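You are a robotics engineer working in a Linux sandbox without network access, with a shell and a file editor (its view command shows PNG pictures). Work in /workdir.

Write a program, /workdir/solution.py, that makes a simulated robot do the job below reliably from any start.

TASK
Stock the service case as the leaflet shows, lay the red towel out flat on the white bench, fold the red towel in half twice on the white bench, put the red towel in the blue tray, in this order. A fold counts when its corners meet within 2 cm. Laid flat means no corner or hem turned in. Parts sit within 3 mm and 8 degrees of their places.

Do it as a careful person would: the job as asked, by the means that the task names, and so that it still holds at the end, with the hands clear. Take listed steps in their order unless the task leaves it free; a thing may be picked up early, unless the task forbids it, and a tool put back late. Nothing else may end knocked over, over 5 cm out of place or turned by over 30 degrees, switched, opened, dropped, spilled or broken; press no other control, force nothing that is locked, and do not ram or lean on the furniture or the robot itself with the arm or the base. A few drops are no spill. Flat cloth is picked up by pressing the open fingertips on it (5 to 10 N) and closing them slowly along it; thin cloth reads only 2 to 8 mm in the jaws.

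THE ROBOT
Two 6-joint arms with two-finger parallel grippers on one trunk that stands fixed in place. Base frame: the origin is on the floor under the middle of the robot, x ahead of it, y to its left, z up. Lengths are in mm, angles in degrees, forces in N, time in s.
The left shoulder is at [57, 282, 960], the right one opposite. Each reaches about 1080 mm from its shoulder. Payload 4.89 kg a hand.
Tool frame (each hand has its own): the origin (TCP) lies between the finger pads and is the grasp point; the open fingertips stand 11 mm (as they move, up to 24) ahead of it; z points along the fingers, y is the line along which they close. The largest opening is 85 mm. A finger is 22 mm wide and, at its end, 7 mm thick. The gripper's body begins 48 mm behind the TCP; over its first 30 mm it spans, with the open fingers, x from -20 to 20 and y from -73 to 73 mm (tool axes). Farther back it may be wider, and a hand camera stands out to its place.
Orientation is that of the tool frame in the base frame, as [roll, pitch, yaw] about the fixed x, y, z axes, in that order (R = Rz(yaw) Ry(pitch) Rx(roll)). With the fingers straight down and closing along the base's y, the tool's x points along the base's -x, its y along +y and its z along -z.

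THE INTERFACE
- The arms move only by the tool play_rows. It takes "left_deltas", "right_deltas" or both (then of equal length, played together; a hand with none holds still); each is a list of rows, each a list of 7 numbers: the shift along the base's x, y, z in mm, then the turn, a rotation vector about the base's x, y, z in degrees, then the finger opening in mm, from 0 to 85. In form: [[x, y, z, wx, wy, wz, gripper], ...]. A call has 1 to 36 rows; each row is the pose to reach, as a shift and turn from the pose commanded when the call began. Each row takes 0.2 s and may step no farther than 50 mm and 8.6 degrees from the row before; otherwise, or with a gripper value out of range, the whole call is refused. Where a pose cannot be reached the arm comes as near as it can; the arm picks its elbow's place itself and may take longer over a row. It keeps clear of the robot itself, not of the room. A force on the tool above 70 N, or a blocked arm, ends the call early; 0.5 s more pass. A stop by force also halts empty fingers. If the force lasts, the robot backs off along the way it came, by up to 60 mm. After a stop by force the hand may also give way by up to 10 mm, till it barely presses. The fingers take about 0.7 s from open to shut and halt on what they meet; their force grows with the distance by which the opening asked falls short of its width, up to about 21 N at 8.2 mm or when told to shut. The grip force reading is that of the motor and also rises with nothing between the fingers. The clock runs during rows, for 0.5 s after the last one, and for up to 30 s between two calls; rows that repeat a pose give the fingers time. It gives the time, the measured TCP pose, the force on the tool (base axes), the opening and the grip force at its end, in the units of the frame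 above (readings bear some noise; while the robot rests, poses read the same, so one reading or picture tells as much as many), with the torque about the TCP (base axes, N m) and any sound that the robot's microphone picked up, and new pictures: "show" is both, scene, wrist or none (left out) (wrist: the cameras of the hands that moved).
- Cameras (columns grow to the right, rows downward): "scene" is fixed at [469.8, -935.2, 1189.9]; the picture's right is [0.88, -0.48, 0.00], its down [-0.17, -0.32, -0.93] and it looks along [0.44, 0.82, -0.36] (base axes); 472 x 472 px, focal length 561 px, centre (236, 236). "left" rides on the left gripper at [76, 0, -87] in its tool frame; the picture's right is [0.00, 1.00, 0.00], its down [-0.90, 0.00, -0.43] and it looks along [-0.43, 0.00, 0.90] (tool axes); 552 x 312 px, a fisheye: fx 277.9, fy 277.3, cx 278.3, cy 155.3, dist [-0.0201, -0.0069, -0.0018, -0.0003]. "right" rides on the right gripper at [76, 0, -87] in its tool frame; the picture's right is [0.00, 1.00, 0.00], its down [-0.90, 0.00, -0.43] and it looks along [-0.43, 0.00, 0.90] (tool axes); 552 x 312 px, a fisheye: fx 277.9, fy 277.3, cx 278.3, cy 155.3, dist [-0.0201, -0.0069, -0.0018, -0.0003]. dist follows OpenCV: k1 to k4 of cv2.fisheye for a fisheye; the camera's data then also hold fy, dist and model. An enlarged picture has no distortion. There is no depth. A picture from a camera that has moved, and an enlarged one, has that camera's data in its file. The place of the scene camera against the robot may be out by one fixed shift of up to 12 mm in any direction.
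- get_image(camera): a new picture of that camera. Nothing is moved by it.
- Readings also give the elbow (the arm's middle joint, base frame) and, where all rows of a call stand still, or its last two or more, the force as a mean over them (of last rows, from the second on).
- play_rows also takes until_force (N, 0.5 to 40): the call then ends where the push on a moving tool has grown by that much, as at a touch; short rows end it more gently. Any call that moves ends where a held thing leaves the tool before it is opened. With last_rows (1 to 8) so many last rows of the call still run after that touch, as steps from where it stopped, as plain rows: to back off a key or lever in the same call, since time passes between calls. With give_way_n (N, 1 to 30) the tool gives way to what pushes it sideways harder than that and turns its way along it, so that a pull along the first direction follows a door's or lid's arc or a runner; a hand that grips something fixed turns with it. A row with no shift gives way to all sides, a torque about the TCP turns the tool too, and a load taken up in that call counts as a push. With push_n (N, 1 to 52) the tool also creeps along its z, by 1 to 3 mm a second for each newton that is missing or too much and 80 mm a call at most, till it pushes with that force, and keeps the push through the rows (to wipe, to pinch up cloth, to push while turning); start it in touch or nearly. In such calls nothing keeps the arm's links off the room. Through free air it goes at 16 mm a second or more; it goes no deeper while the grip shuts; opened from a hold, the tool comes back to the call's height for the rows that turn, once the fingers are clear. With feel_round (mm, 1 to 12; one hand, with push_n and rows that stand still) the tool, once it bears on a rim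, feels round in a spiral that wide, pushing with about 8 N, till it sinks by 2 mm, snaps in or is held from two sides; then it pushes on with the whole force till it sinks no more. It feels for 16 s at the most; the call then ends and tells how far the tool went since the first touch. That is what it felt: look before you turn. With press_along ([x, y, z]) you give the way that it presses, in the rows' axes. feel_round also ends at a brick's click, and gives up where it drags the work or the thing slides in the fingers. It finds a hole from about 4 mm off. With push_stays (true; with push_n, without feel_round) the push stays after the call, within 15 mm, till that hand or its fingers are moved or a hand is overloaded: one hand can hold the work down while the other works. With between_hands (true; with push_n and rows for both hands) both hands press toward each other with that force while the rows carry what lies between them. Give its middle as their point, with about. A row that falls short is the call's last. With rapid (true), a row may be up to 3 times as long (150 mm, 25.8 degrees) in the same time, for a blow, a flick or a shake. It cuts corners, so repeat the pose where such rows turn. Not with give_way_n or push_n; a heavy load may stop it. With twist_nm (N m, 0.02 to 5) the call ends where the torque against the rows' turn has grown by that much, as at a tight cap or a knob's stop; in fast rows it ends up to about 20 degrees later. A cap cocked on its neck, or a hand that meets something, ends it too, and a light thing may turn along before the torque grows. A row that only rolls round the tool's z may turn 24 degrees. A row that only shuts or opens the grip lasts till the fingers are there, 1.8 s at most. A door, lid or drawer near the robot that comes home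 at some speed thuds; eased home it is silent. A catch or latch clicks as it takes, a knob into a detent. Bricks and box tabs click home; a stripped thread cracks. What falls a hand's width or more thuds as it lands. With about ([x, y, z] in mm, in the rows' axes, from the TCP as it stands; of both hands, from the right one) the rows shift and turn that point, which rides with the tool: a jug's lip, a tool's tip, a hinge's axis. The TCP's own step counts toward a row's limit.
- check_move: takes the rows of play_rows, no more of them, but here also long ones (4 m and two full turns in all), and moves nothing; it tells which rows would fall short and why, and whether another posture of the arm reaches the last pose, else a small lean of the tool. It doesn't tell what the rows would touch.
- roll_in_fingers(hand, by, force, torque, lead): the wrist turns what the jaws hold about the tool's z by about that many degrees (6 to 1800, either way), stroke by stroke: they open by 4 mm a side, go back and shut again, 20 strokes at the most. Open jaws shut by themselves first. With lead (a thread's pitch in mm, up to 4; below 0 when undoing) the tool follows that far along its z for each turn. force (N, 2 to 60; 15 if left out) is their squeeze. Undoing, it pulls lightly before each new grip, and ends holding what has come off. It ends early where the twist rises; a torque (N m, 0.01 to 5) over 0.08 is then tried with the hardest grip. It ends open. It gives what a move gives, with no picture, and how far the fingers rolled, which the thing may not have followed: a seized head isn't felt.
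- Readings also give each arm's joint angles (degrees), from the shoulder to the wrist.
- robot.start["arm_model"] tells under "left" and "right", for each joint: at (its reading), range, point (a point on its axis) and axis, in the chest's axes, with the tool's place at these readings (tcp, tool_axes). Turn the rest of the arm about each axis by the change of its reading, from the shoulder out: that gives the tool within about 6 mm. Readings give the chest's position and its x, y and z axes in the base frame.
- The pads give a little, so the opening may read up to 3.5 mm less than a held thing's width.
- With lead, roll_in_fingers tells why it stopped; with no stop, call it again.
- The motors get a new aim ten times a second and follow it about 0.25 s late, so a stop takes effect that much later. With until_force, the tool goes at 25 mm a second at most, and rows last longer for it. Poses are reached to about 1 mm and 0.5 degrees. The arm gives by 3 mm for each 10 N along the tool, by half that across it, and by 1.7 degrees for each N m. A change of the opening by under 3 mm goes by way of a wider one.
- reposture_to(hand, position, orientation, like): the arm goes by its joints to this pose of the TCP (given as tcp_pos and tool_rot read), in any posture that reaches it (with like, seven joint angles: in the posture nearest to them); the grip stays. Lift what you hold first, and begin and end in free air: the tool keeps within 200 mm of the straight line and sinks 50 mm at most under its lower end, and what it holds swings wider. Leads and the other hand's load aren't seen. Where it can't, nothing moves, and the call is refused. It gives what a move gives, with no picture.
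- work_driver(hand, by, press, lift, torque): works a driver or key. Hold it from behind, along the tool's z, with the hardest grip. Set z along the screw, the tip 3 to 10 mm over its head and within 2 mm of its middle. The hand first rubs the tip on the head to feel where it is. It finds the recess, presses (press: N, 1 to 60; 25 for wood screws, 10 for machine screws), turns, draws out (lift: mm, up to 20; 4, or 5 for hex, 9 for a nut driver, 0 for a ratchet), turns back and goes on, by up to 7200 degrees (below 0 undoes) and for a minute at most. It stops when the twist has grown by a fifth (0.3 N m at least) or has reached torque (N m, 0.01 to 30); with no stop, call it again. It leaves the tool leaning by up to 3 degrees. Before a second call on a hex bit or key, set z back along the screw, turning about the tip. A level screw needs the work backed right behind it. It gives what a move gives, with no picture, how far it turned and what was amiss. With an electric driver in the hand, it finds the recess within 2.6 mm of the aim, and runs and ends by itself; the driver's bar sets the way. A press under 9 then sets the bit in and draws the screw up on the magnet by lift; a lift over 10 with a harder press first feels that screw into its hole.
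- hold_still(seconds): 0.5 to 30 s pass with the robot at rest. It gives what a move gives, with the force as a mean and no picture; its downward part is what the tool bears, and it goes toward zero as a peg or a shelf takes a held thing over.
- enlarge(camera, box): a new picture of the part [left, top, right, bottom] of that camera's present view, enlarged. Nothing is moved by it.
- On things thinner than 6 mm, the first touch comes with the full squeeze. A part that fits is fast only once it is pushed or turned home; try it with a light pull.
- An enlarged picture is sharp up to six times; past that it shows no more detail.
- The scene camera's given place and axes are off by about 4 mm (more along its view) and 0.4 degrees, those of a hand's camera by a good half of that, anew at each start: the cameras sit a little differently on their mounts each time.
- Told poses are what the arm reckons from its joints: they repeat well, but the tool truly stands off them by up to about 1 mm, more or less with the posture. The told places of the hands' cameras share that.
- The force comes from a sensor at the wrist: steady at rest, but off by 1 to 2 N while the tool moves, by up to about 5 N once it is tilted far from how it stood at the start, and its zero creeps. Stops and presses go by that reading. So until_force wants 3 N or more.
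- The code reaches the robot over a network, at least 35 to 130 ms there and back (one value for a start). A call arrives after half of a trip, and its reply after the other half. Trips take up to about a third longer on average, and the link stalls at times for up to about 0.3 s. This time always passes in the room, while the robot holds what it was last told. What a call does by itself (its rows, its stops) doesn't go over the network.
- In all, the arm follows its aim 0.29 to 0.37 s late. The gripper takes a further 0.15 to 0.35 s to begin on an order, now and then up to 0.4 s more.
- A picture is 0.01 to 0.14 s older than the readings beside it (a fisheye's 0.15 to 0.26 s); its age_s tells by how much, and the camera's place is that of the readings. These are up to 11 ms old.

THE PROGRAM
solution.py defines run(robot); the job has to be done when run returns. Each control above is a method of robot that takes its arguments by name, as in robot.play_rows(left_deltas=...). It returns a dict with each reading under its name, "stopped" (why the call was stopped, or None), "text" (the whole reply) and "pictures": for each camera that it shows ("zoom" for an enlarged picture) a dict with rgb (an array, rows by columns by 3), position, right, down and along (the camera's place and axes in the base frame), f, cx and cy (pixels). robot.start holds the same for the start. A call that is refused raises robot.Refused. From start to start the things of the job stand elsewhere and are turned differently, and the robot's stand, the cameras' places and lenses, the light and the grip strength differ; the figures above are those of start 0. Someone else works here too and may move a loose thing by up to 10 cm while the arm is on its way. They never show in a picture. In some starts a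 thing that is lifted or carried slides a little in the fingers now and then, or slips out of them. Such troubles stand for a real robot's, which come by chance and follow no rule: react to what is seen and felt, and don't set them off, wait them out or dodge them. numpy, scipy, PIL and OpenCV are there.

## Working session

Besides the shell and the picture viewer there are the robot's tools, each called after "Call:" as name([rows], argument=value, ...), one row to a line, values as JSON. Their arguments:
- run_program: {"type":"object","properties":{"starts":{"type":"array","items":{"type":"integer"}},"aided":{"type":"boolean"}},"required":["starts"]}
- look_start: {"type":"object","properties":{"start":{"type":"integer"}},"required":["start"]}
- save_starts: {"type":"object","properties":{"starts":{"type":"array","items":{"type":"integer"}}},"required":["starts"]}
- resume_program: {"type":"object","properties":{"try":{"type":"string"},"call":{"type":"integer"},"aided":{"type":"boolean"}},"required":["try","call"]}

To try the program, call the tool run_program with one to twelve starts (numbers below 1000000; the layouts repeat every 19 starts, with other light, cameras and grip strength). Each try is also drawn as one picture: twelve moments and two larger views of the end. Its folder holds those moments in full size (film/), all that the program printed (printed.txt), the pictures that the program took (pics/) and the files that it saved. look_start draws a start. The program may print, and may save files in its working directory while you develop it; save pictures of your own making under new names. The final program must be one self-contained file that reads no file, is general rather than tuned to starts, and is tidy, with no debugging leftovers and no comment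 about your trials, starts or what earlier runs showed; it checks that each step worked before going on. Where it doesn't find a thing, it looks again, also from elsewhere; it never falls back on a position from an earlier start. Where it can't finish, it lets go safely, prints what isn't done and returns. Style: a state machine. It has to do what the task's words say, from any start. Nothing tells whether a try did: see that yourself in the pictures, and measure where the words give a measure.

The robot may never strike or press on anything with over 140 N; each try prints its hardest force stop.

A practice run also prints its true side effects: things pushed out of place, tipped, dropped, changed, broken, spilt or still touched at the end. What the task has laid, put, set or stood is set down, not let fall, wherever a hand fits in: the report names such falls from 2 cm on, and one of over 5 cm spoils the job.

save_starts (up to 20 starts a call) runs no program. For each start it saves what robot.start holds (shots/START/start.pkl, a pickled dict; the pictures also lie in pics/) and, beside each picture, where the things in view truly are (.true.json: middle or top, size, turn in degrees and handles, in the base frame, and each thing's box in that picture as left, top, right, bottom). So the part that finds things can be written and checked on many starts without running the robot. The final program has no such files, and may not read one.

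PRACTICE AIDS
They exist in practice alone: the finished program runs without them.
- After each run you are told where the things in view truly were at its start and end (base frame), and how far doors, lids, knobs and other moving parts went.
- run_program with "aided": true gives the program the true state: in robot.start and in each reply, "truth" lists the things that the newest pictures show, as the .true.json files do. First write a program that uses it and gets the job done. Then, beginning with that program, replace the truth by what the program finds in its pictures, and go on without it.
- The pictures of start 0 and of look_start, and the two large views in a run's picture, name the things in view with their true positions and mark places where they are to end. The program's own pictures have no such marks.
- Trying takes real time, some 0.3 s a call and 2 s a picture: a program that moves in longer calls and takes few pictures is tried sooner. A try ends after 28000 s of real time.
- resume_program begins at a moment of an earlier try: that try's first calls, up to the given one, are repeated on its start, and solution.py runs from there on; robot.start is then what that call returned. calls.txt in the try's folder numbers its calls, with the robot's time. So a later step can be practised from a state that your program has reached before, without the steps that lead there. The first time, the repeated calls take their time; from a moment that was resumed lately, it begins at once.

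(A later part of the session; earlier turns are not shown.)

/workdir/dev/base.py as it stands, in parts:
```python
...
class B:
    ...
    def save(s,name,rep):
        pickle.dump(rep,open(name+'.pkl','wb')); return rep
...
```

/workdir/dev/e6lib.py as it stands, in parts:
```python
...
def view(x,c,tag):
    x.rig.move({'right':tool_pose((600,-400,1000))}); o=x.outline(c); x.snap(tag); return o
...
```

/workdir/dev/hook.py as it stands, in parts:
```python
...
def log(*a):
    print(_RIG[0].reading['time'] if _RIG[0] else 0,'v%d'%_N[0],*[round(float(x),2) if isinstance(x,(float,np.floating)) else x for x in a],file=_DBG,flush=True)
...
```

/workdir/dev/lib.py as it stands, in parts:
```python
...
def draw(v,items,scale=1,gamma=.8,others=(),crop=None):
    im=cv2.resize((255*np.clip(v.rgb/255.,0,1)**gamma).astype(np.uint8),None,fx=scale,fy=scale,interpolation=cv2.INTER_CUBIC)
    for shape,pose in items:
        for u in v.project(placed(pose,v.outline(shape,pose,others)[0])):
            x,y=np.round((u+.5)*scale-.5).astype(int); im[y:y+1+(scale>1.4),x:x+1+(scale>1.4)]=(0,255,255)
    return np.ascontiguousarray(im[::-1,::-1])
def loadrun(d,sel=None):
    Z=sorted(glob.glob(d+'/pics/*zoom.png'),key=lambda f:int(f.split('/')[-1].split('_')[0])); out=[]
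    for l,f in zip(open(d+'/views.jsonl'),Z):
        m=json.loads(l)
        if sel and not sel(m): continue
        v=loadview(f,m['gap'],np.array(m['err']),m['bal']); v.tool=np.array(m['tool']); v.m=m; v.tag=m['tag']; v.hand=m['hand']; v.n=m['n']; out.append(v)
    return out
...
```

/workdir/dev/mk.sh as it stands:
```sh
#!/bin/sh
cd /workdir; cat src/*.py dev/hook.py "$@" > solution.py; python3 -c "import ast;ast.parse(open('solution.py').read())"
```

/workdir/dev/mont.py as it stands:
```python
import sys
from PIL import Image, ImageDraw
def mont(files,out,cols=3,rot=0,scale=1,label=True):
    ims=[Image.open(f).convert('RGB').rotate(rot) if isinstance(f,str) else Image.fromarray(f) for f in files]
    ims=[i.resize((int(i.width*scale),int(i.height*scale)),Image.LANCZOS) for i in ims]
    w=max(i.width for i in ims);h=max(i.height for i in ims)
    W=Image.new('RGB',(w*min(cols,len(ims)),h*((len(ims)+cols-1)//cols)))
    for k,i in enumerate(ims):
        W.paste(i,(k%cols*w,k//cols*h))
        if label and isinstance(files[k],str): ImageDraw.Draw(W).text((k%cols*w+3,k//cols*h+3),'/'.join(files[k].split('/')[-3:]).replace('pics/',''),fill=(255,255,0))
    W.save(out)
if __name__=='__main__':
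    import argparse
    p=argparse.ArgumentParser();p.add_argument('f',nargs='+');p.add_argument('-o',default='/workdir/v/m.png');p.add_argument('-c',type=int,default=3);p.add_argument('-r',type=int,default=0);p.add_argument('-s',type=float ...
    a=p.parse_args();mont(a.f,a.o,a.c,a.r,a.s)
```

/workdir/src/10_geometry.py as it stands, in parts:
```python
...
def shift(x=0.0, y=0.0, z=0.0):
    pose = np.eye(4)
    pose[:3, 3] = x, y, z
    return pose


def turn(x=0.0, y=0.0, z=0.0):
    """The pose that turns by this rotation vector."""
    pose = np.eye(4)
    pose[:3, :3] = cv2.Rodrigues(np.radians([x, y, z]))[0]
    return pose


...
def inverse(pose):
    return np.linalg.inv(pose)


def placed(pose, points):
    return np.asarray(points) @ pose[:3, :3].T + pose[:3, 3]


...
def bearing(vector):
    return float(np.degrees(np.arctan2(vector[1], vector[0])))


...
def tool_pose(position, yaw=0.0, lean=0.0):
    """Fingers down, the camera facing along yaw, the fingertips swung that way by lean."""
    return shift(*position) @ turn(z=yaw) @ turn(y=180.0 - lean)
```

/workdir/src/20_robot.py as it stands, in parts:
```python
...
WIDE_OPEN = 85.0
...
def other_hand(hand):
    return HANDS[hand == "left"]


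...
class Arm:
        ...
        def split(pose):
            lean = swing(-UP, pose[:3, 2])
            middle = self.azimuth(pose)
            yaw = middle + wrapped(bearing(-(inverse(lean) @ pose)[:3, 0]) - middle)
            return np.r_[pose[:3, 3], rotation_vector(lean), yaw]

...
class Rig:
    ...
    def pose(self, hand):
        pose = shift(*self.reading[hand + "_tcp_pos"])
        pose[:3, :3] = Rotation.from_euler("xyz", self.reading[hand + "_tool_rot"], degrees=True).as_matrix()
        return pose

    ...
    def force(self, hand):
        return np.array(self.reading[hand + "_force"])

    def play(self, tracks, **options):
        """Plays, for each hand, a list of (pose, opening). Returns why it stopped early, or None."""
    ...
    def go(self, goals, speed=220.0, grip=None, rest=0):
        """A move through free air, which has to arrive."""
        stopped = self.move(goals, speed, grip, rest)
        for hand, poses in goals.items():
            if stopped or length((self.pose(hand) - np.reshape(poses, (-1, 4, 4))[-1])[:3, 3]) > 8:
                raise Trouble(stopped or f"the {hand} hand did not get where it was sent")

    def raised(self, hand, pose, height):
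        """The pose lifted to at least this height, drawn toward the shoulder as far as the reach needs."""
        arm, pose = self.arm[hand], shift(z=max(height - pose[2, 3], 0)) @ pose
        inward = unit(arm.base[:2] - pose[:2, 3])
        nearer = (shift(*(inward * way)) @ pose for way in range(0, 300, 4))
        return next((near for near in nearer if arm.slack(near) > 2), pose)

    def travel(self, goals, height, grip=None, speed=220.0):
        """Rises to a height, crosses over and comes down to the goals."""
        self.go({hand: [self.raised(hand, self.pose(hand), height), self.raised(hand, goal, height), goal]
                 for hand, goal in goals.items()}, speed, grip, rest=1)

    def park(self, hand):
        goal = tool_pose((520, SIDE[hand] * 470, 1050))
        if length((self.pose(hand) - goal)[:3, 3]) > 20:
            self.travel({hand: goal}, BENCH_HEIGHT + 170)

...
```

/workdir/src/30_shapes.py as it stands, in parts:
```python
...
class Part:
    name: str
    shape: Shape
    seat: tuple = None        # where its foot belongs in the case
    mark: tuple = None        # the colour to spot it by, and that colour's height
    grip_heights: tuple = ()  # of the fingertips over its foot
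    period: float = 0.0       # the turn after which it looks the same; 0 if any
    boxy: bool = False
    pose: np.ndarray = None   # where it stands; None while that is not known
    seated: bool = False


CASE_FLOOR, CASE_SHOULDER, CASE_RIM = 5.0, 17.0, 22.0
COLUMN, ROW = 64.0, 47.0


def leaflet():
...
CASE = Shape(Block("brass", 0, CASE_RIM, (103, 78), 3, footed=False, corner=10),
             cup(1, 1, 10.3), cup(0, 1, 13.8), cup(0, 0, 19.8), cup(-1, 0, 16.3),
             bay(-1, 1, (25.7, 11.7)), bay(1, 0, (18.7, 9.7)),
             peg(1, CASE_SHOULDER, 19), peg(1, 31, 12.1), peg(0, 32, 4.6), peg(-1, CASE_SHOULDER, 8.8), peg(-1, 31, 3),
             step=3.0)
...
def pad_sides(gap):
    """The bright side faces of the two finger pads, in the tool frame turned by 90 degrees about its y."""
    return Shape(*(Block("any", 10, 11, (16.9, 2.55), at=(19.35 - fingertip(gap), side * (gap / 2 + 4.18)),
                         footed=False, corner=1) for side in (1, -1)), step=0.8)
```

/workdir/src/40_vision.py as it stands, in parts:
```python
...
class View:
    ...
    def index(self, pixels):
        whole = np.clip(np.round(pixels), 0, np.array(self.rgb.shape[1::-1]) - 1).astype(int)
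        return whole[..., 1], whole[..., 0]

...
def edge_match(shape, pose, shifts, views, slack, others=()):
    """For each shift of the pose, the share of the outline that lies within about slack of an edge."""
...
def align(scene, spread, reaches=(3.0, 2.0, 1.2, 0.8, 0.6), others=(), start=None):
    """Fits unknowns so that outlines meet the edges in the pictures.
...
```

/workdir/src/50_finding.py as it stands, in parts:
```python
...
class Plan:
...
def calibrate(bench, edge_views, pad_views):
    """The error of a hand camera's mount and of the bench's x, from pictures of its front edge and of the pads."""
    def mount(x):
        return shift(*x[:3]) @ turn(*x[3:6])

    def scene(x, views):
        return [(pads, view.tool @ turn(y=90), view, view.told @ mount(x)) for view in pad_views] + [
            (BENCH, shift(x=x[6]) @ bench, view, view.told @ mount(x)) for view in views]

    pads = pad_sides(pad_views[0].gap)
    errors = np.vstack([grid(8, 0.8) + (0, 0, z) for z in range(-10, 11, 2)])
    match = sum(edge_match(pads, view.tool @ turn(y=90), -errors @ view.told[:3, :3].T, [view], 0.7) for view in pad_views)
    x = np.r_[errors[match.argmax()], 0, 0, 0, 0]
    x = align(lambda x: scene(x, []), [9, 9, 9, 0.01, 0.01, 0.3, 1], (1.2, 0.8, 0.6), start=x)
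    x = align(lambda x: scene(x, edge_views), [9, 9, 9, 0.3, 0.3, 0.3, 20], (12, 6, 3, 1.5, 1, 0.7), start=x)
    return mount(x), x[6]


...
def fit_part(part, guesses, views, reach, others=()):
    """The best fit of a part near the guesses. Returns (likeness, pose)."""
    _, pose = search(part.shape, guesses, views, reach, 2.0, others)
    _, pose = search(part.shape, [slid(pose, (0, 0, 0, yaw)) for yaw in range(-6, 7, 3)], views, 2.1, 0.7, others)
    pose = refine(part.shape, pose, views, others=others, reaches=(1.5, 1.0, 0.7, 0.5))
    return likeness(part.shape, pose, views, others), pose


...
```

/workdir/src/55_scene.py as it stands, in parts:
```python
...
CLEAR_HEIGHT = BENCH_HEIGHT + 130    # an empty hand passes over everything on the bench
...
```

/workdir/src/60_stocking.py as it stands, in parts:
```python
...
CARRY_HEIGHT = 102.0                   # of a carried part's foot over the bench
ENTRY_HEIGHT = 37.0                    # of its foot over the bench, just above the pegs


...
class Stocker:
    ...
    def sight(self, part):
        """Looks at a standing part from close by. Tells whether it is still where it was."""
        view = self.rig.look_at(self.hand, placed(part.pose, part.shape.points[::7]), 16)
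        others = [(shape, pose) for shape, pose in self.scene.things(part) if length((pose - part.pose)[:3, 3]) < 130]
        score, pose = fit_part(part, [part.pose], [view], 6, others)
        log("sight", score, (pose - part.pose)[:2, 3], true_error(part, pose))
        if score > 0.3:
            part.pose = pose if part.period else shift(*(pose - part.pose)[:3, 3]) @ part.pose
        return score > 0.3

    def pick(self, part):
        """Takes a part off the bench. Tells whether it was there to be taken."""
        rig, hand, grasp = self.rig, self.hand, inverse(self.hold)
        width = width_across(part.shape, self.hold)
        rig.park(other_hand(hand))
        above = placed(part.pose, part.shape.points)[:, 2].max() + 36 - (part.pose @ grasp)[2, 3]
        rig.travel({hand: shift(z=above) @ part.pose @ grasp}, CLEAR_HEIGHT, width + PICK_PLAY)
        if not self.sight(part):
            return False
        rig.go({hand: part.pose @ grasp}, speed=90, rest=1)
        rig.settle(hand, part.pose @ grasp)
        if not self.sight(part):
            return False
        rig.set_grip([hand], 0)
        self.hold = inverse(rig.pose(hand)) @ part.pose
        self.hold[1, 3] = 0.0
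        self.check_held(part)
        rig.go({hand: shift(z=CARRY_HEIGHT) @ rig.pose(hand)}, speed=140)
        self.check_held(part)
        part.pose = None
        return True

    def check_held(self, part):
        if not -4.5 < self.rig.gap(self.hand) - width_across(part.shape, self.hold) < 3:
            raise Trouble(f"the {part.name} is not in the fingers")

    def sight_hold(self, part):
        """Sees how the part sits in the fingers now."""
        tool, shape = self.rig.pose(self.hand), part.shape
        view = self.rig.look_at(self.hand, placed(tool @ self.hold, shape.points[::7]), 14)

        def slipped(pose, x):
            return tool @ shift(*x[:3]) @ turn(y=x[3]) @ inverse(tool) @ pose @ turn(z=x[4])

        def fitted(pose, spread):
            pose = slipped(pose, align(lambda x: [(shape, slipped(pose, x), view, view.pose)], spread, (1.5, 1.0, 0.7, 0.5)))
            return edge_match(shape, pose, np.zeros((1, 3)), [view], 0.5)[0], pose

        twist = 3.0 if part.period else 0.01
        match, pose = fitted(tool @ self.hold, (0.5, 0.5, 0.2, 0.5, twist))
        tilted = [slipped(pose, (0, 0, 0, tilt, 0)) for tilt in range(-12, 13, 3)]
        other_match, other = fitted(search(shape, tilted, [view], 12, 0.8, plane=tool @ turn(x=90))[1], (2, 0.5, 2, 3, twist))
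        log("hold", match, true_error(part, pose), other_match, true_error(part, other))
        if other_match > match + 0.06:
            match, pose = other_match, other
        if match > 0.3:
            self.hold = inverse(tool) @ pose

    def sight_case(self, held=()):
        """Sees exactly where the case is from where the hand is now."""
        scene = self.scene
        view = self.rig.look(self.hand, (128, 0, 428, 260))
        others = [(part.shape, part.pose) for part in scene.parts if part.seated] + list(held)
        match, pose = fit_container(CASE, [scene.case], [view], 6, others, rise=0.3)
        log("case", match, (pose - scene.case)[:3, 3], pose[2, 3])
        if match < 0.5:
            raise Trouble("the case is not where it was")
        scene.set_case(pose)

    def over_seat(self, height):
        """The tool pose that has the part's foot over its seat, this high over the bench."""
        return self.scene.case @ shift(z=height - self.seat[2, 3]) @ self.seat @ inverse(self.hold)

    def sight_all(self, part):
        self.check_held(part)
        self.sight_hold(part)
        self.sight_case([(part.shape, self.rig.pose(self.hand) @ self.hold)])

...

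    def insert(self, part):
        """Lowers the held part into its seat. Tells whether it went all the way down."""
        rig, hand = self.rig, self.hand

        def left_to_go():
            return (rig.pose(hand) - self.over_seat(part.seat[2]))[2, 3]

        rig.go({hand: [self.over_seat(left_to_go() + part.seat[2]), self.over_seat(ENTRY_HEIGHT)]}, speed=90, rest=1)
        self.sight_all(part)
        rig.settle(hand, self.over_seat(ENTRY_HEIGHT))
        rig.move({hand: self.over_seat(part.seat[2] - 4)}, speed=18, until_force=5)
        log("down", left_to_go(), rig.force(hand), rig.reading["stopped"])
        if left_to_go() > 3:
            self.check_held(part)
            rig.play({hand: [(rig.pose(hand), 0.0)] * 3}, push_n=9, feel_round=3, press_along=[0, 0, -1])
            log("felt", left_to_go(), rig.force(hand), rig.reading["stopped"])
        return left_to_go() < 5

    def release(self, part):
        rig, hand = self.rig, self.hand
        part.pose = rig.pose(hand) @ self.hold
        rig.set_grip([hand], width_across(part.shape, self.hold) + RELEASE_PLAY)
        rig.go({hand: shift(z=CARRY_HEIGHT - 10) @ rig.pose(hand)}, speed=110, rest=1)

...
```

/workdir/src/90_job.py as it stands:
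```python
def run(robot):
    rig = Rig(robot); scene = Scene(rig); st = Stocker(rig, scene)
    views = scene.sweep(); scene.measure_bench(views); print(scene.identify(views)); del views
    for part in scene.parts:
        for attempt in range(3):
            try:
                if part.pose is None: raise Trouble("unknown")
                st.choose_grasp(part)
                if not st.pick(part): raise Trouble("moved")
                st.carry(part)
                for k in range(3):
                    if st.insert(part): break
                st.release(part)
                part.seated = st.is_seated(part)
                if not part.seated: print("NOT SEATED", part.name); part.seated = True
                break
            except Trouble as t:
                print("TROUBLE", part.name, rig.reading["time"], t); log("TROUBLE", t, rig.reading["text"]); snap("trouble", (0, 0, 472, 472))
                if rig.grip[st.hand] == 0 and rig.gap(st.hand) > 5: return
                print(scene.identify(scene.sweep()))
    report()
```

```bash
cd /workdir && cat > dev/show.py <<'EOF'
from lib import *
d=glob.glob('runs/'+sys.argv[1]+'*')[0]; ns=[int(a) for a in sys.argv[2].split(',')]; sc=float(sys.argv[3]) if len(sys.argv)>3 else .7; c=int(sys.argv[4]) if len(sys.argv)>4 else 4
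ims=[]
for v in loadrun(d,lambda m:m['n'] in ns):
    im=draw(v,[],sc); n=int(552*sc)+1; im=np.ascontiguousarray(np.pad(im,((0,n-im.shape[0]),(0,n-im.shape[1]),(0,0)))); cv2.putText(im,'%d %s'%(v.n,v.m['by'][0]),(3,14),0,.5,(255,255,0),1); ims.append(im)
c=min(c,len(ims)); ims+=[0*ims[0]]*(-len(ims)%c)
Image.fromarray(np.vstack([np.hstack(ims[i:i+c]) for i in range(0,len(ims),c)])).save('v/m.png')
EOF
python3 dev/show.py 026 38,41,42,43; grep -h "dz" runs/005_*/printed.txt | awk '{print $0}' | sed 's/ dz //' | cut -d']' -f1 | awk '{printf "%s ", $NF} NR%9==0{print ""}'
```

```text
15. 0.3 5.9 0.6 1.1 1.5 12.5 -1.2 16.2 
0.6 1. 1.6 14.5 4.1 5.1 13.7 0.5 1. 
1. 1.1 21.1 15.9 1.6 18. 13.2 1.1 16.8 
1.4 1.2 1.1 1.1 0.8 1.4 12.7 1. 1.6 
1. 1. 0.6 0.8 14.9 1.6 13.7 0.9 0.8 
0.9 14.1 16.5 16. 1.7 1.8 1.7 1.1 15.9 
```

View /workdir/v/m.png

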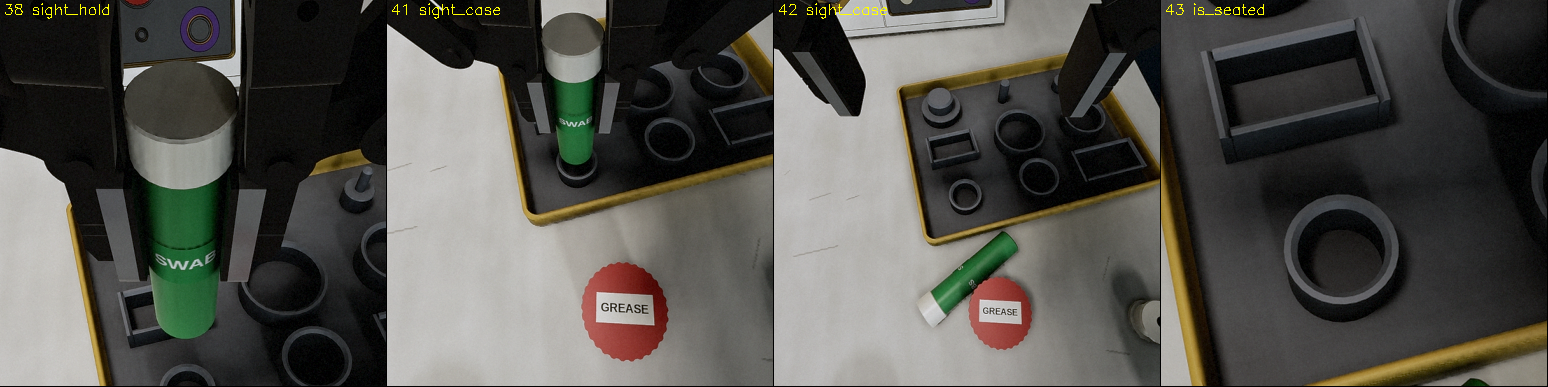

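```bash
cd /workdir && python3 - <<'EOF'
p='src/60_stocking.py'; s=open(p).read()
a=s.index('    def insert('); b=s.index('    def release(')
s=s[:a]+'''    def foot_height(self):
        return (inverse(self.scene.case) @ self.rig.pose(self.hand) @ self.hold)[2, 3]

    def lower(self, part, offset):
        """Lowers the part until it touches, slowly where it passes the rim and where it lands."""
        rig, hand, floor = self.rig, self.hand, part.seat[2]
        heights = [self.foot_height()]
        while heights[-1] > floor - 3:
            careful = -3 < heights[-1] - part.entry < 5 or heights[-1] < floor + 4
            heights.append(heights[-1] - (1.0 if careful else 3.5))
        rig.play({hand: [(offset @ self.over_seat(height), 0.0) for height in heights[1:]]}, until_force=3.5)
        self.check_held(part)

    def insert(self, part):
        """Lowers the held part into its seat, trying a little aside where it catches. Tells whether it is down."""
        rig, hand = self.rig, self.hand
        rig.go({hand: [shift(z=max(ENTRY_HEIGHT - self.foot_height(), 0)) @ rig.pose(hand),
                       self.over_seat(max(self.foot_height(), ENTRY_HEIGHT)), self.over_seat(part.entry + 7)]}, 90, rest=1)
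        self.sight_all(part)
        facing = turn(z=bearing(-rig.pose(hand)[:3, 0]))
        for aside in PECKS:
            offset = shift(*placed(facing, (*aside, 0)))
            rig.go({hand: [shift(z=part.entry + 4 - self.foot_height()) @ rig.pose(hand),
                           offset @ self.over_seat(part.entry + 4)]}, 40, rest=1)
            self.lower(part, offset)
            log("peck", aside, self.foot_height() - part.seat[2], placed(inverse(facing), (rig.pose(hand) - self.over_seat(0))[:3, 3])[:2] * 10)
            if part.seat[2] + 3 < self.foot_height() < part.entry - 5:
                self.lower(part, offset)
                log("again", self.foot_height() - part.seat[2])
            if self.foot_height() < part.entry - 7:
                break
            f0, t0 = rig.force(hand), np.array(rig.reading[hand + "_torque"])
            rig.play({hand: [(rig.pose(hand), 0.0)] * 6}, push_n=3)
            log("  push", placed(inverse(facing), rig.force(hand) - f0), placed(inverse(facing), rig.reading[hand + "_torque"] - t0) * 1000, self.foot_height() - part.seat[2])
        self.sight_hold(part, [(CASE, self.scene.case)])
        return self.foot_height() < part.entry - 7

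'''+s[b:]
s=s.replace('''ENTRY_HEIGHT = 37.0                    # of its foot over the bench, just above the pegs
''','''ENTRY_HEIGHT = 40.0                    # of its foot over the bench, just above the pegs
PECKS = ((0, 0), (0.9, 0), (-0.9, 0), (0, 0.9), (0, -0.9), (1.8, 0), (-1.8, 0), (1, 1), (1, -1), (-1, 1), (-1, -1))
''')
s=s.replace("def sight_hold(self, part):","def sight_hold(self, part, others=()):")
s=s.replace('''            pose = slipped(pose, align(lambda x: [(shape, slipped(pose, x), view, view.pose)], spread, (1.5, 1.0, 0.7, 0.5)))
            return edge_match(shape, pose, np.zeros((1, 3)), [view], 0.5)[0], pose''','''            x = align(lambda x: [(shape, slipped(pose, x), view, view.pose)], spread, (1.5, 1.0, 0.7, 0.5), others)
            return edge_match(shape, slipped(pose, x), np.zeros((1, 3)), [view], 0.5, others)[0], slipped(pose, x)''')
s=s.replace("12, 0.8, plane=tool @ turn(x=90))","12, 0.8, others, tool @ turn(x=90))")
s=s.replace("twist = 3.0 if part.period else 0.01","twist = 3.0 if part.period and not part.boxy else 0.01")
s=s.replace("score, pose = fit_part(part, [part.pose], [view], 6, others)","score, pose = fit_part(part, [shift(z=(self.scene.case - part.pose)[2, 3]) @ part.pose], [view], 6, others)")
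s=s.replace('''        self.hold = inverse(rig.pose(hand)) @ part.pose
        self.hold[1, 3] = 0.0
''','''        self.hold[[0, 2], 3] = (inverse(rig.pose(hand)) @ part.pose)[[0, 2], 3]
''')
s=s.replace("rise=0.3","rise=1.0")
s=s.replace('''    def over_seat(self, height):''','''    def visit_case(self):
        """Brings a hand over the case and looks at it."""
        case = self.scene.case
        self.hand = "left" if case[1, 3] > 0 else "right"
        self.rig.park(other_hand(self.hand))
        goal = self.rig.raised(self.hand, tool_pose(case[:3, 3] - (45, 0, 0), 0, 10), CLEAR_HEIGHT)
        self.rig.travel({self.hand: goal}, CLEAR_HEIGHT, WIDE_OPEN)
        self.sight_case()

    def over_seat(self, height):''')
open(p,'w').write(s)
p='src/30_shapes.py'; s=open(p).read()
s=s.replace('''    seated: bool = False
''','''    seated: bool = False

    @property
    def entry(self):
        """The height of the peg or the rim that it meets first; the pegs are in the case's front row."""
        return PEG_TOP if self.seat[1] < 0 else CASE_RIM
''')
s=s.replace("CASE_FLOOR, CASE_SHOULDER, CASE_RIM = 5.0, 17.0, 22.0","CASE_FLOOR, CASE_SHOULDER, CASE_RIM, PEG_TOP = 5.0, 17.0, 22.0, 32.0")
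open(p,'w').write(s)
p='src/50_finding.py'; s=open(p).read()
s=s.replace("pad_sides(pad_views[0].gap)","pad_sides(WIDE_OPEN + 0.1)")
open(p,'w').write(s)
p='src/90_job.py'; s=open(p).read()
s=s.replace("del views","del views; st.visit_case()")
open(p,'w').write(s)
EOF
dev/mk.sh
```

```text
(no output)
```

Call:
run_program(starts=[21,24,30,37], aided=true)

```text
start 21: the program ran to its end; ended at 342 s after 262 calls; force stops 0; side effects: none; picture: runs/027_start21/film.png
truly, at the start (base frame, mm): service case middle [938.0, -344.0, 756.0], turned -61.0 degrees; belt carton middle [722.0, -295.0, 775.0], turned -151.0 degrees; rod oil bottle middle [694.0, -157.0, 778.0], turned 46.0 degrees; swab tube middle [752.0, -240.0, 781.0], turned -96.0 degrees; spare feed motor middle [642.0, -364.0, 769.0], turned 174.0 degrees; grease pot middle [786.0, -523.0, 758.0], turned 148.0 degrees; fuse carton middle [645.0, -311.0, 760.0], turned -91.0 degrees; flanged idler middle [692.0, -407.0, 749.0], turned 58.0 degrees; idler spring middle [771.0, -437.0, 761.0], turned -177.0 degrees; small tape roll middle [674.0, -537.0, 749.0], turned 51.0 degrees; red towel middle [735.0, 224.0, 761.0], its own corners [[712.0, 249.0, 742.0], [665.0, 132.0, 741.0], [698.0, 138.0, 771.0], [831.0, 353.0, 743.0]], 27% lying open; white bench top [945.0, -50.0, 740.0], turned -90.0 degrees; blue tray top [995.0, 208.0, 744.0], turned -73.0 degrees; spring stand middle [655.0, -475.0, 749.0], turned 0.0 degrees
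truly, at the end (base frame, mm): service case middle [938.0, -344.0, 756.0], turned -61.0 degrees; belt carton middle [947.0, -264.0, 780.0], turned 119.0 degrees; rod oil bottle middle [979.0, -321.0, 783.0], turned 35.0 degrees; swab tube middle [1010.0, -377.0, 786.0], turned -143.0 degrees; spare feed motor middle [907.0, -288.0, 774.0], turned -153.0 degrees; grease pot middle [937.0, -344.0, 763.0], turned 120.0 degrees; fuse carton middle [969.0, -399.0, 765.0], turned -61.0 degrees; flanged idler middle [866.0, -310.0, 766.0], turned 68.0 degrees; idler spring middle [791.0, -377.0, 747.0], turned -86.0 degrees; small tape roll middle [927.0, -423.0, 766.0], turned 91.0 degrees; red towel middle [735.0, 224.0, 761.0], its own corners [[712.0, 249.0, 742.0], [665.0, 132.0, 741.0], [698.0, 138.0, 771.0], [831.0, 353.0, 743.0]], 27% lying open; white bench top [945.0, -50.0, 740.0], turned -90.0 degrees; blue tray top [995.0, 208.0, 744.0], turned -73.0 degrees; spring stand middle [655.0, -475.0, 749.0], turned 0.0 degrees; case leaflet middle [1169.0, -405.0, 873.0], turned -90.0 degrees
[]
NOT SEATED idler spring

start 24: the program ran to its end; ended at 569 s after 382 calls; force stops 0; side effects: none; picture: runs/027_start24/film.png
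truly, at the start (base frame, mm): service case middle [927.0, -224.0, 756.0], turned 4.0 degrees; belt carton middle [738.0, -247.0, 775.0], turned -77.0 degrees; rod oil bottle middle [764.0, -6.0, 778.0], turned -99.0 degrees; swab tube middle [741.0, -93.0, 781.0], turned -95.0 degrees; spare feed motor middle [729.0, 106.0, 769.0], turned 139.0 degrees; grease pot middle [930.0, -44.0, 758.0], turned 55.0 degrees; fuse carton middle [670.0, -86.0, 760.0], turned 8.0 degrees; flanged idler middle [654.0, -216.0, 749.0], turned 178.0 degrees; idler spring middle [818.0, -359.0, 761.0], turned 37.0 degrees; small tape roll middle [700.0, -362.0, 749.0], turned 107.0 degrees; red towel middle [752.0, 443.0, 758.0], its own corners [[726.0, 466.0, 741.0], [698.0, 340.0, 741.0], [761.0, 384.0, 756.0], [822.0, 563.0, 741.0]], 28% lying open; white bench top [945.0, 150.0, 740.0], turned -90.0 degrees; blue tray top [1109.0, 449.0, 744.0], turned -84.0 degrees; spring stand middle [655.0, -275.0, 749.0], turned 0.0 degrees
truly, at the end (base frame, mm): service case middle [926.0, -223.0, 756.0], turned 4.0 degrees; belt carton middle [859.0, -180.0, 780.0], turned 4.0 degrees; rod oil bottle middle [922.0, -177.0, 783.0], turned -120.0 degrees; swab tube middle [986.0, -173.0, 786.0], turned -86.0 degrees; spare feed motor middle [861.0, -227.0, 774.0], turned -179.0 degrees; grease pot middle [926.0, -224.0, 763.0], turned 4.0 degrees; fuse carton middle [989.0, -219.0, 765.0], turned 4.0 degrees; flanged idler middle [865.0, -274.0, 766.0], turned 113.0 degrees; idler spring middle [928.0, -271.0, 766.0], turned 7.0 degrees; small tape roll middle [993.0, -266.0, 766.0], turned 174.0 degrees; red towel middle [752.0, 443.0, 758.0], its own corners [[726.0, 466.0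, 741.0], [698.0, 340.0, 741.0], [761.0, 384.0, 756.0], [822.0, 563.0, 741.0]], 28% lying open; white bench top [945.0, 150.0, 740.0], turned -90.0 degrees; blue tray top [1109.0, 449.0, 744.0], turned -84.0 degrees; spring stand middle [655.0, -275.0, 749.0], turned 0.0 degrees; case leaflet middle [1158.0, -173.0, 873.0], turned -93.0 degrees
[]
TROUBLE small tape roll 432.8 moved
[]

start 30: the program ran to its end; ended at 389 s after 282 calls; force stops 0; side effects: none; picture: runs/027_start30/film.png
truly, at the start (base frame, mm): service case middle [928.0, -350.0, 756.0], turned -67.0 degrees; belt carton middle [689.0, -427.0, 775.0], turned -10.0 degrees; rod oil bottle middle [862.0, -645.0, 778.0], turned -120.0 degrees; swab tube middle [783.0, -355.0, 781.0], turned -78.0 degrees; spare feed motor middle [690.0, -362.0, 769.0], turned 6.0 degrees; grease pot middle [675.0, -258.0, 758.0], turned -176.0 degrees; fuse carton middle [963.0, -558.0, 760.0], turned 84.0 degrees; flanged idler middle [829.0, -556.0, 749.0], turned -10.0 degrees; idler spring middle [727.0, -179.0, 761.0], turned -46.0 degrees; small tape roll middle [753.0, -543.0, 749.0], turned 121.0 degrees; red towel middle [722.0, 265.0, 760.0], its own corners [[701.0, 274.0, 741.0], [651.0, 168.0, 742.0], [713.0, 186.0, 763.0], [831.0, 377.0, 741.0]], 28% lying open; white bench top [945.0, -100.0, 740.0], turned -90.0 degrees; blue tray top [973.0, 114.0, 744.0], turned -101.0 degrees; spring stand middle [655.0, -525.0, 749.0], turned 0.0 degrees; blue tray middle [973.0, 114.0, 755.0], turned -101.0 degrees
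truly, at the end (base frame, mm): service case middle [926.0, -350.0, 756.0], turned -67.0 degrees; belt carton middle [945.0, -273.0, 780.0], turned -67.0 degrees; rod oil bottle middle [969.0, -333.0, 783.0], turned -107.0 degrees; swab tube middle [994.0, -392.0, 786.0], turned -84.0 degrees; spare feed motor middle [901.0, -291.0, 774.0], turned 17.0 degrees; grease pot middle [926.0, -350.0, 763.0], turned 113.0 degrees; fuse carton middle [951.0, -409.0, 765.0], turned 112.0 degrees; flanged idler middle [857.0, -310.0, 766.0], turned 7.0 degrees; idler spring middle [883.0, -368.0, 766.0], turned -70.0 degrees; small tape roll middle [908.0, -427.0, 766.0], turned 149.0 degrees; red towel middle [722.0, 265.0, 760.0], its own corners [[701.0, 274.0, 741.0], [651.0, 168.0, 742.0], [713.0, 186.0, 763.0], [831.0, 377.0, 741.0]], 28% lying open; white bench top [945.0, -100.0, 740.0], turned -90.0 degrees; blue tray top [973.0, 114.0, 744.0], turned -101.0 degrees; case leaflet middle [1172.0, -357.0, 873.0], turned -92.0 degrees; spring stand middle [655.0, -525.0, 749.0], turned 0.0 degrees
[]

start 37: the program ran to its end; ended at 505 s after 359 calls; force stops 0; side effects: none; picture: runs/027_start37/film.png
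truly, at the start (base frame, mm): service case middle [896.0, -84.0, 756.0], turned 91.0 degrees; belt carton middle [864.0, -272.0, 775.0], turned -15.0 degrees; rod oil bottle middle [962.0, -305.0, 778.0], turned -171.0 degrees; swab tube middle [769.0, -190.0, 781.0], turned -91.0 degrees; spare feed motor middle [775.0, -353.0, 769.0], turned 47.0 degrees; grease pot middle [771.0, -136.0, 758.0], turned -134.0 degrees; fuse carton middle [763.0, -261.0, 760.0], turned -62.0 degrees; flanged idler middle [652.0, -115.0, 749.0], turned 36.0 degrees; idler spring middle [670.0, -16.0, 761.0], turned 138.0 degrees; small tape roll middle [691.0, -220.0, 749.0], turned -59.0 degrees; red towel middle [749.0, 323.0, 762.0], its own corners [[725.0, 361.0, 741.0], [669.0, 236.0, 741.0], [712.0, 235.0, 773.0], [846.0, 418.0, 741.0]], 27% lying open; white bench top [945.0, 50.0, 740.0], turned -90.0 degrees; blue tray top [1003.0, 287.0, 744.0], turned -76.0 degrees; spring stand middle [655.0, -375.0, 749.0], turned 0.0 degrees
truly, at the end (base frame, mm): service case middle [896.0, -84.0, 756.0], turned 91.0 degrees; belt carton middle [850.0, -149.0, 780.0], turned 91.0 degrees; rod oil bottle middle [848.0, -85.0, 783.0], turned -140.0 degrees; swab tube middle [929.0, -81.0, 755.0], turned -177.0 degrees; spare feed motor middle [898.0, -148.0, 774.0], turned 66.0 degrees; grease pot middle [895.0, -84.0, 763.0], turned -89.0 degrees; fuse carton middle [894.0, -20.0, 765.0], turned -88.0 degrees; flanged idler middle [944.0, -148.0, 766.0], turned 24.0 degrees; idler spring middle [910.0, -111.0, 761.0], turned -158.0 degrees; small tape roll middle [941.0, -20.0, 766.0], turned -56.0 degrees; red towel middle [749.0, 323.0, 762.0], its own corners [[725.0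, 361.0, 741.0], [669.0, 236.0, 741.0], [712.0, 235.0, 773.0], [846.0, 418.0, 741.0]], 27% lying open; white bench top [945.0, 50.0, 740.0], turned -90.0 degrees; blue tray top [1003.0, 287.0, 744.0], turned -76.0 degrees; case leaflet middle [1142.0, -237.0, 873.0], turned -95.0 degrees; spring stand middle [655.0, -375.0, 749.0], turned 0.0 degrees
[]
NOT SEATED swab tube
NOT SEATED idler spring
```

```bash
cd /workdir && for d in runs/027_*; do echo $d; grep -E "mount|peck|push|again|TROUBLE|seated" $d/log.txt | cut -d' ' -f3- | sed 's/tilt.*//' | cut -c1-100 | awk '{printf "%s | ", $0} /seated|mount right/{print ""}'; grep " case " $d/log.txt | awk '{printf "%s ", $NF}'; echo; done
```

```text
runs/027_start21
mount left [0.5 0.  1.4] [-0.5 -1.8 -2.1] 600.55 | mount right [-2.9 -2.7 -5.9] [-1.5  0.6 -0.3] 598.68 | 
peck (0, 0) 0.83 [ 3.8 -1.7] | seated swab tube 0.84 [-0.6 -0.2] -6.03 E[-1.3  1.3  0.7]  | 
peck (0, 0) 1.08 [ 2.6 -5.3] | seated rod oil bottle 0.69 [ 0.4 -0.7] -0.03 E[-1.6  0.9  0.6]  | 
peck (0, 0) 0.5 [ 1.9 -0.4] | seated belt carton 0.91 [ 0.9 -0.2] -0.06 E[-0.9  0.3  0.5]  | 
peck (0, 0) 13.83 [ 4.  -1.9] |   push [-0.1 -0.3  1.2] [23.3 21.3 10. ] 12.63 | peck (0.9, 0) -0.46 [12.2  0.4] | seated fuse carton 0.76 [-0.5  0.6] 0.12 E[-1.3 -0.1  0.9]  | 
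peck (0, 0) -0.29 [ 7.9 -1.4] | seated grease pot 0.54 [-0.1  0.1] 0.35 E[-0.6  0.6  1.6]  | 
peck (0, 0) 13.62 [ 1.3 -5.6] |   push [ 0.1 -0.8 -0.2] [14.9 58.1  0. ] 6.72 | peck (0.9, 0) 0.02 [10.1  0.4] | seated spare feed motor 0.6 [ 0.6 -0.7] -3.02 E[-2.1  0.8  1. ]  | 
peck (0, 0) -0.0 [ 3.1 -1.2] | seated small tape roll 0.92 [-0.3  0. ] -3.36 E[-0.7  0.8  1.7]  | 
peck (0, 0) 18.06 [0.2 5.6] | again 18.0 | seated idler spring 0.0 [ 5.1 -2.1] -3.0 E[104.2  10.8  20.1]  | 
peck (0, 0) 0.25 [5.6 2.8] | seated flanged idler 0.96 [0.7 0.4] -3.08 E[-2.3 -0.3  1. ]  | 
-60.826989199432695) 741.13 741.29 740.63 740.73 741.06 741.4 740.59 740.04 740.35 740.5 740.34 741.03 740.92 740.86 741.21 740.95 741.12 741.05 740.95 741.02 741.06 741.22 741.22 741.03 741.32 740.99 741.17 741.03 
runs/027_start24
mount left [-0.9 -0.4  3.3] [-0.8 -0.1 -1.7] 599.61 | mount right [-0.5  1.  -3.4] [-1.6  3.   0.8] 599.25 | 
peck (0, 0) 0.9 [ 7.3 -4.3] | seated swab tube 0.76 [-0.4 -0.6] -0.03 E[-1.1  0.9  0.5]  | 
peck (0, 0) 0.89 [-3.5 -3.2] | seated rod oil bottle 0.68 [ 0.1 -0.2] -0.02 E[-0.9  0.7  1. ]  | 
peck (0, 0) 14.06 [0.9 1.8] |   push [-0.1  0.4  0.5] [  8.  -30.6   0. ] 7.66 | peck (0.9, 0) -0.14 [14.  3.] | seated belt carton 0.78 [2.  0.4] -0.2 E[-1.9 -0.8  1.3]  | 
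peck (0, 0) 14.62 [-1.   0.8] |   push [-0.5  0.6  1.6] [39.9 -3.   0. ] 14.62 | peck (0.9, 0) 14.79 [11.   0.9] |   push [-0.2 -1.  -1. ] [ 14.7 -71.3   0. ] 12.79 | peck (-0.9, 0) 14.72 [-15.9   2.9] |   push [ 0.2 -0.1  1.7] [-59.1  14.5 -20. ] 14.64 | peck (0, 0.9) 14.66 [0.6 8.7] |   push [-0.4  1.1  1.5] [ 12.2  29.2 -20. ] 14.56 | peck (0, -0.9) 14.76 [  2.1 -10.5] |   push [-1.4  0.8  1.8] [-46.9  43.6 -50. ] 14.54 | peck (1.8, 0) 12.86 [27.6 -5.4] |   push [-3.8  1.3  1.7] [-28.6 152.6 -20. ] 10.44 | peck (-1.8, 0) 14.59 [-16.2  -1.1] |   push [-1.   0.6  2. ] [-4.7 70.6  0. ] 14.59 | peck (1, 1) 14.76 [8.6 9.1] |   push [0.2 0.2 1.8] [-28.4  22.2   0. ] 14.66 | peck (1, -1) 14.74 [ 9.3 -9. ] |   push [-0.8  0.5  1.2] [ 56.1 -54.4  30. ] 14.74 | peck (-1, 1) 14.64 [-10.4   9.5] |   push [ 0.1 -0.7  1.6] [31.4 17.7 30. ] 14.56 | peck (-1, -1) 14.86 [ -8.1 -13.7] |   push [-0.8 -0.8  1.5] [-19.2  11.5 -10. ] 14.76 | peck (0, 0) 14.84 [1.4 3.9] |   push [-0.2  0.9  1.4] [  2.   29.9 -30. ] 14.74 | peck (0.9, 0) 14.82 [9.4 3.4] |   push [0.7 0.2 2.2] [ -8.6  20.6 -10. ] 14.02 | peck (-0.9, 0) 14.81 [-6.9 -0.5] |   push [-0.1 -0.2  1.8] [-10.7  -9.3  10. ] 14.83 | peck (0, 0.9) 14.71 [-2.6  3.2] |   push [-0.6 -1.1  2.1] [-10.    0.7  30. ] 14.91 | peck (0, -0.9) 14.86 [  2.2 -14.1] |   push [-1.4  0.6  1.5] [42.6 37.2  0. ] 14.76 | peck (1.8, 0) 13.46 [27.1 -0.8] |   push [-3.   0.5  0.5] [16.1 89.1 10. ] 10.81 | peck (-1.8, 0) 17.85 [-16.7   2.2] |   push [0.5 0.5 1.9] [-45.3 -77.1 -60. ] 18.07 | peck (1, 1) 17.76 [10.7  8.3] |   push [-0.7 -2.1  1.5] [-49.9   3.4 -20. ] 17.76 | peck (1, -1) 17.66 [ 8.8 -4.6] |   push [-1.7  1.7  1.6] [ 24.   58.5 -10. ] 17.54 | peck (-1, 1) 17.92 [-11.1  11.8] |   push [-1.7 -1.7  3.7] [ -1.8 120.4  20. ] 17.7 | peck (-1, -1) 18.08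 [-8.4 -7.4] |   push [-1.4  1.4  1.7] [34.  57.8  0. ] 17.66 | peck (0, 0) 14.04 [ 6.4 -1.8] |   push [-5.7 -0.4  2.8] [ -6.4 190.9  10. ] 12.06 | peck (0.9, 0) 1.14 [16.3 -3.5] | seated fuse carton 0.97 [-0.3 -0. ] 0.14 E[-1.4 -0.2  0.5]  | 
peck (0, 0) 12.69 [ 7.4 -1.2] |   push [-0.4  0.   0.3] [  5.3 -27.8  10. ] 7.99 | peck (0.9, 0) 12.89 [10.2  6.6] |   push [-0.7  0.6  0.8] [-35.8  36.3  20. ] 7.69 | peck (-0.9, 0) 13.21 [ 4.3 -0.3] |   push [ 1.  -0.5  2.8] [-32.9  58.5 -20. ] 13.31 | peck (0, 0.9) 13.41 [3.3 8.8] |   push [ 0.8 -0.6 -0.9] [-53.1 -60.6   0. ] 10.51 | peck (0, -0.9) 13.71 [-1.5 -3.6] |   push [ 0.7 -0.   3. ] [ 30.2 -44.6  10. ] 13.01 | peck (1.8, 0) -0.79 [22.1  4.5] | seated grease pot 0.46 [-0.8  0.7] -0.01 E[-2.1  1.7  1.9]  | 
peck (0, 0) 0.44 [0.6 2.6] | seated spare feed motor 0.48 [0.  0.3] 6.02 E[-0.3  0.4  1.4]  | 
TROUBLE moved time: 432.8 | peck (0, 0) 0.85 [ 5.  -3.2] | seated small tape roll 0.8 [ 1.  -0.1] -3.39 E[-1.3 -0.2  1.1]  | 
peck (0, 0) 25.97 [5.1 7. ] |   push [2.6 1.6 2. ] [ 140.9 -115.9  -10. ] 21.86 | peck (0.9, 0) -0.33 [ 4.4 -2.9] | seated idler spring 0.4 [-0.1 -0.7] -2.99 E[-0.8  1.3  0.8]  | 
peck (0, 0) -0.27 [ 1.  -0.6] | seated flanged idler 0.97 [-0.2  0.3] -0.05 E[-1.6  0.3  1.4]  | 
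3.935512483375002) 741.36 740.87 740.76 740.55 741.3 741.01 741.04 741.52 741.06 741.28 740.46 740.76 740.62 740.73 740.55 741.16 741.18 741.3 741.21 740.95 741.4 4.043838872246668) 740.37 740.67 740.61 741.17 741.13 741.02 741.22 741.2 741.36 
runs/027_start30
mount left [2.  2.4 1.3] [-1.4 -3.3  1.5] 599.12 | mount right [0.4 3.2 1.3] [ 3.6 -0.8  1.7] 597.57 | 
peck (0, 0) 0.77 [ 4.5 -1.7] | seated swab tube 0.85 [-0.1 -0.6] 2.95 E[-0.7  0.3 -1. ]  | 
peck (0, 0) 0.84 [ 0.4 -3.9] | seated rod oil bottle 0.7 [ 0.3 -0.4] -0.04 E[-0.5  0.1 -1.3]  | 
peck (0, 0) 0.13 [5.5 4.4] | seated belt carton 0.89 [0.3 0. ] 0.42 E[-1.2 -1.4 -1.8]  | 
peck (0, 0) 15.83 [-8.   2.6] |   push [ 1.4 -0.9  1.5] [  71.4 -138.9    0. ] 14.44 | peck (0.9, 0) 14.23 [11.6 -2.5] |   push [ 0.   1.1 -0.1] [-111.6   -7.     0. ] 7.23 | peck (-0.9, 0) 15.93 [-6.2  1.8] |   push [-0.7 -0.   2.9] [89.3  5.6  0. ] 15.83 | peck (0, 0.9) 10.15 [7.6 3.5] | again 7.15 | seated fuse carton 0.82 [0.2 0.9] 0.28 E[-1.1  0.5 -1.5]  | 
peck (0, 0) 13.1 [ 5.5 -0.7] |   push [-0.2 -0.1 -0.1] [ 27.  -23.9  30. ] 7.9 | peck (0.9, 0) -0.4 [9.  2.9] | seated grease pot 0.51 [-0.3  0.2] 0.33 E[-0.2 -0.7 -0.7]  | 
peck (0, 0) -0.24 [ 1.8 -3.6] | seated spare feed motor 0.63 [-0.3 -0. ] -3.03 E[-0.1  0.4 -1.5]  | 
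peck (0, 0) 7.89 [ 6.4 -0.4] | again 5.99 | seated small tape roll 0.96 [ 1.1 -0. ] -0.42 E[-1.5 -0.  -0.8]  | 
peck (0, 0) 30.06 [-2.2  2.9] |   push [0.1 0.3 1.5] [-44.9  34.4  10. ] 30.06 | peck (0.9, 0) 28.28 [15.3  0.1] |   push [2.1 1.7 2.4] [-51.7 -67.3  10. ] 24.26 | peck (-0.9, 0) 28.67 [-1.7 -1.1] |   push [ 2.4 -0.6  1.2] [  87.7 -129.7    0. ] 25.86 | peck (0, 0.9) 12.28 [-6.8 -0.7] | again 13.79 | seated idler spring 0.56 [ 1.1 -0. ] 0.01 E[-2.1 -0.6 -1.8]  | 
peck (0, 0) 14.83 [5.1 2.9] |   push [-1.1  0.5  0.4] [ 12.6 -18.5  20. ] 7.83 | peck (0.9, 0) -0.08 [4.4 0.8] | seated flanged idler 0.96 [ 0.5 -0.6] -6.09 E[-0.6  0.9 -1.8]  | 
-67.24997469700922) 738.55 739.05 738.83 738.97 738.96 738.97 738.72 738.12 738.45 738.17 738.25 738.27 738.48 738.95 738.74 738.69 738.52 738.77 738.52 738.69 738.55 738.74 738.81 739.31 738.42 738.72 738.61 738.2 
runs/027_start37
mount left [2.8 3.1 0.2] [ 0.4 -3.5 -1.4] 599.91 | mount right [-0.4  0.1 -0.8] [-0.7  1.  -1. ] 599.62 | 
peck (0, 0) 1.62 [ 9.2 -2.4] | seated swab tube 0.0 [-3.2 -0.3] 6.01 E[-82.2  64.9  30.2]  | 
peck (0, 0) -0.16 [3.5 1.9] | seated rod oil bottle 0.69 [0.1 0.1] -0.02 E[ 0.  -0.4 -0.5]  | 
peck (0, 0) 0.87 [ 2.9 -0.4] | seated belt carton 0.84 [-0.  -0.2] 0.05 E[-0.1  0.4 -0.8]  | 
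peck (0, 0) 14.58 [-4.6  2.4] |   push [-0.5 -0.4  0.9] [ 49.5 -21.1   0. ] 14.48 | peck (0.9, 0) -1.52 [13.6  7. ] | seated fuse carton 0.88 [-0.2 -0.4] 0.54 E[ 0.1 -0.3 -0.8]  | 
peck (0, 0) -0.16 [6.6 1.5] | seated grease pot 0.41 [-0.2 -0.1] 0.22 E[ 0.2 -0.5 -0.1]  | 
peck (0, 0) 0.16 [ 5.5 -0.1] | seated spare feed motor 0.37 [ 0.4 -0.1] 2.98 E[-0.4 -0.5 -0.5]  | 
peck (0, 0) 0.57 [ 0.4 -2.5] | seated small tape roll 0.7 [ 0.  -0.3] -6.39 E[ 0.2  0.4 -0.4]  | 
peck (0, 0) 26.8 [5.4 1.9] |   push [-0.3 -0.2  3.2] [49.7 27.1 20. ] 26.71 | peck (0.9, 0) 26.7 [11.7 -5.1] |   push [-1.1  0.   2.6] [-11.3 -38.4 -10. ] 26.61 | peck (-0.9, 0) 27.08 [-10.1   2.3] |   push [-0.5 -0.1  1.8] [22.   3.9 10. ] 27.08 | peck (0, 0.9) 26.6 [-1.8  9.3] |   push [-0.1  0.1  3.3] [-9.  75.6 10. ] 26.51 | peck (0, -0.9) 26.71 [-0.3 -6.8] |   push [-0.3 -0.2  2.5] [40.1 29.9 20. ] 26.62 | peck (1.8, 0) 26.71 [22.4 -4.1] |   push [-0.3  0.2  2.6] [-31.   71.7 -10. ] 26.62 | peck (-1.8, 0) 26.72 [-19.2  -0.2] |   push [ 0.6 -0.2  1.5] [ 8.5 28.8  0. ] 26.62 | peck (1, 1) 26.71 [16.6  8. ] |   push [-0.9 -0.   3. ] [  1.1 -31.6   0. ] 26.62 | peck (1, -1) 26.78 [  9.7 -11.9] |   push [-0.5  0.4  1.7] [-34.4 -10.7 -10. ] 26.69 | peck (-1, 1) 26.72 [-13.    3.2] |   push [-0.4  0.1  2.3] [-34.4 -10.7   0. ] 26.62 | peck (-1, -1) 26.79 [-12.4 -12.6] |   push [-0.5 -0.1  2.3] [  2.8   9.6 -10. ] 26.69 | peck (0, 0) 26.63 [ 4.5 -0.2] |   push [-0.2  0.3  2.7] [-35.6  20.8  10. ] 26.64 | peck (0.9, 0) 26.67 [8.2 1.8] |   push [-0.4 -0.8  2.2] [ 89.2 -15.7  20. ] 26.68 | peck (-0.9, 0) 26.67 [-3.9 -4. ] |   push [-0.4  0.   2.3] [ 2.8  9.6 10. ] 26.68 | peck (0, 0.9) 26.57 [5.9 4.6] |   push [-0.3 -0.4  2.2] [56.4 14.8 10. ] 26.58 | peck (0, -0.9) 26.67 [-6.1 -4.4] |   push [-0.3 -0.2  2.3] [ 35.6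 -20.8  10. ] 26.48 | peck (1.8, 0) 26.67 [20.9  2.3] |   push [-0.6 -0.1  3.1] [ 20.4 -37.2  10. ] 26.68 | peck (-1.8, 0) 26.77 [-16.3  -3.6] |   push [ 0.3 -0.2  1.8] [40. 30. 10.] 26.78 | peck (1, 1) 26.77 [ 8.1 12.2] |   push [-0.3 -0.   2.5] [-13.6  24.8   0. ] 26.78 | peck (1, -1) 26.67 [ 9.  -9.9] |   push [-0.5 -0.4  2.7] [85.2  6.3 20. ] 26.68 | peck (-1, 1) 26.57 [-13.2   7. ] |   push [-0.7  0.   2.5] [-15.2 -16.4  10. ] 26.58 | peck (-1, -1) 26.77 [ -9.  -10.9] |   push [-0.6 -0.3  2.4] [ 39.6 -42.8  20. ] 26.68 | peck (0, 0) 26.79 [-4.9 -2.1] |   push [-0.9 -0.2  3. ] [ -1.6 -41.2   0. ] 26.71 | peck (0.9, 0) 26.5 [8.6 1.3] |   push [0.3 0.  1.4] [-8. 44.  0.] 26.5 | peck (-0.9, 0) 26.5 [-7.9  1.9] |   push [-0.3 -0.   3. ] [ 4.4 50.8  0. ] 26.4 | peck (0, 0.9) 26.59 [2.8 2.9] |   push [-0.9  0.3  2.4] [-32.1 -74.  -10. ] 26.5 | peck (0, -0.9) 26.5 [-4.1  0.8] |   push [-0.3  0.1  1.5] [ 27.2 -49.6   0. ] 26.6 | peck (1.8, 0) 26.39 [15.7 -2.9] |   push [-0.2  0.2  2.4] [-10.8  34.4   0. ] 26.3 | peck (-1.8, 0) 26.6 [-21.    3.6] |   push [ 0.  -0.2  2.1] [19.6 67.2 20. ] 26.6 | peck (1, 1) 26.7 [8.9 9.5] |   push [ 0.2 -0.1  1.4] [-14.8  56.4   0. ] 26.61 | peck (1, -1) 26.6 [ 7.3 -6.7] |   push [ 0.  -0.2  1.6] [24.8 13.6 20. ] 26.51 | peck (-1, 1) 26.51 [-9.4  7.6] |   push [-0.3 -0.1  2.3] [2.8 9.6 0. ] 26.42 | peck (-1, -1) 26.78 [-16.5 -13.3] |   push [-0.4 -0.3  2. ] [ 30. -40.  10.] 26.78 | seated idler spring 0.0 [-5.3  2.4] -6.0 E[31.6 26.4  3.2]  | 
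peck (0, 0) 0.21 [-1.  -4.4] | seated flanged idler 0.82 [ 0.  -0.3] 2.9 E[-0.2  0.5 -0.8]  | 
91.19159512891858) 739.13 739.04 738.36 739.23 739.47 739.52 739.46 739.48 738.88 739.24 739.38 739.32 739.21 739.38 739.21 739.33 738.93 739.1 739.51 739.08 739.2 739.05 738.89 738.98 739.17 739.23 739.48 739.24 739.11 739.15 
```

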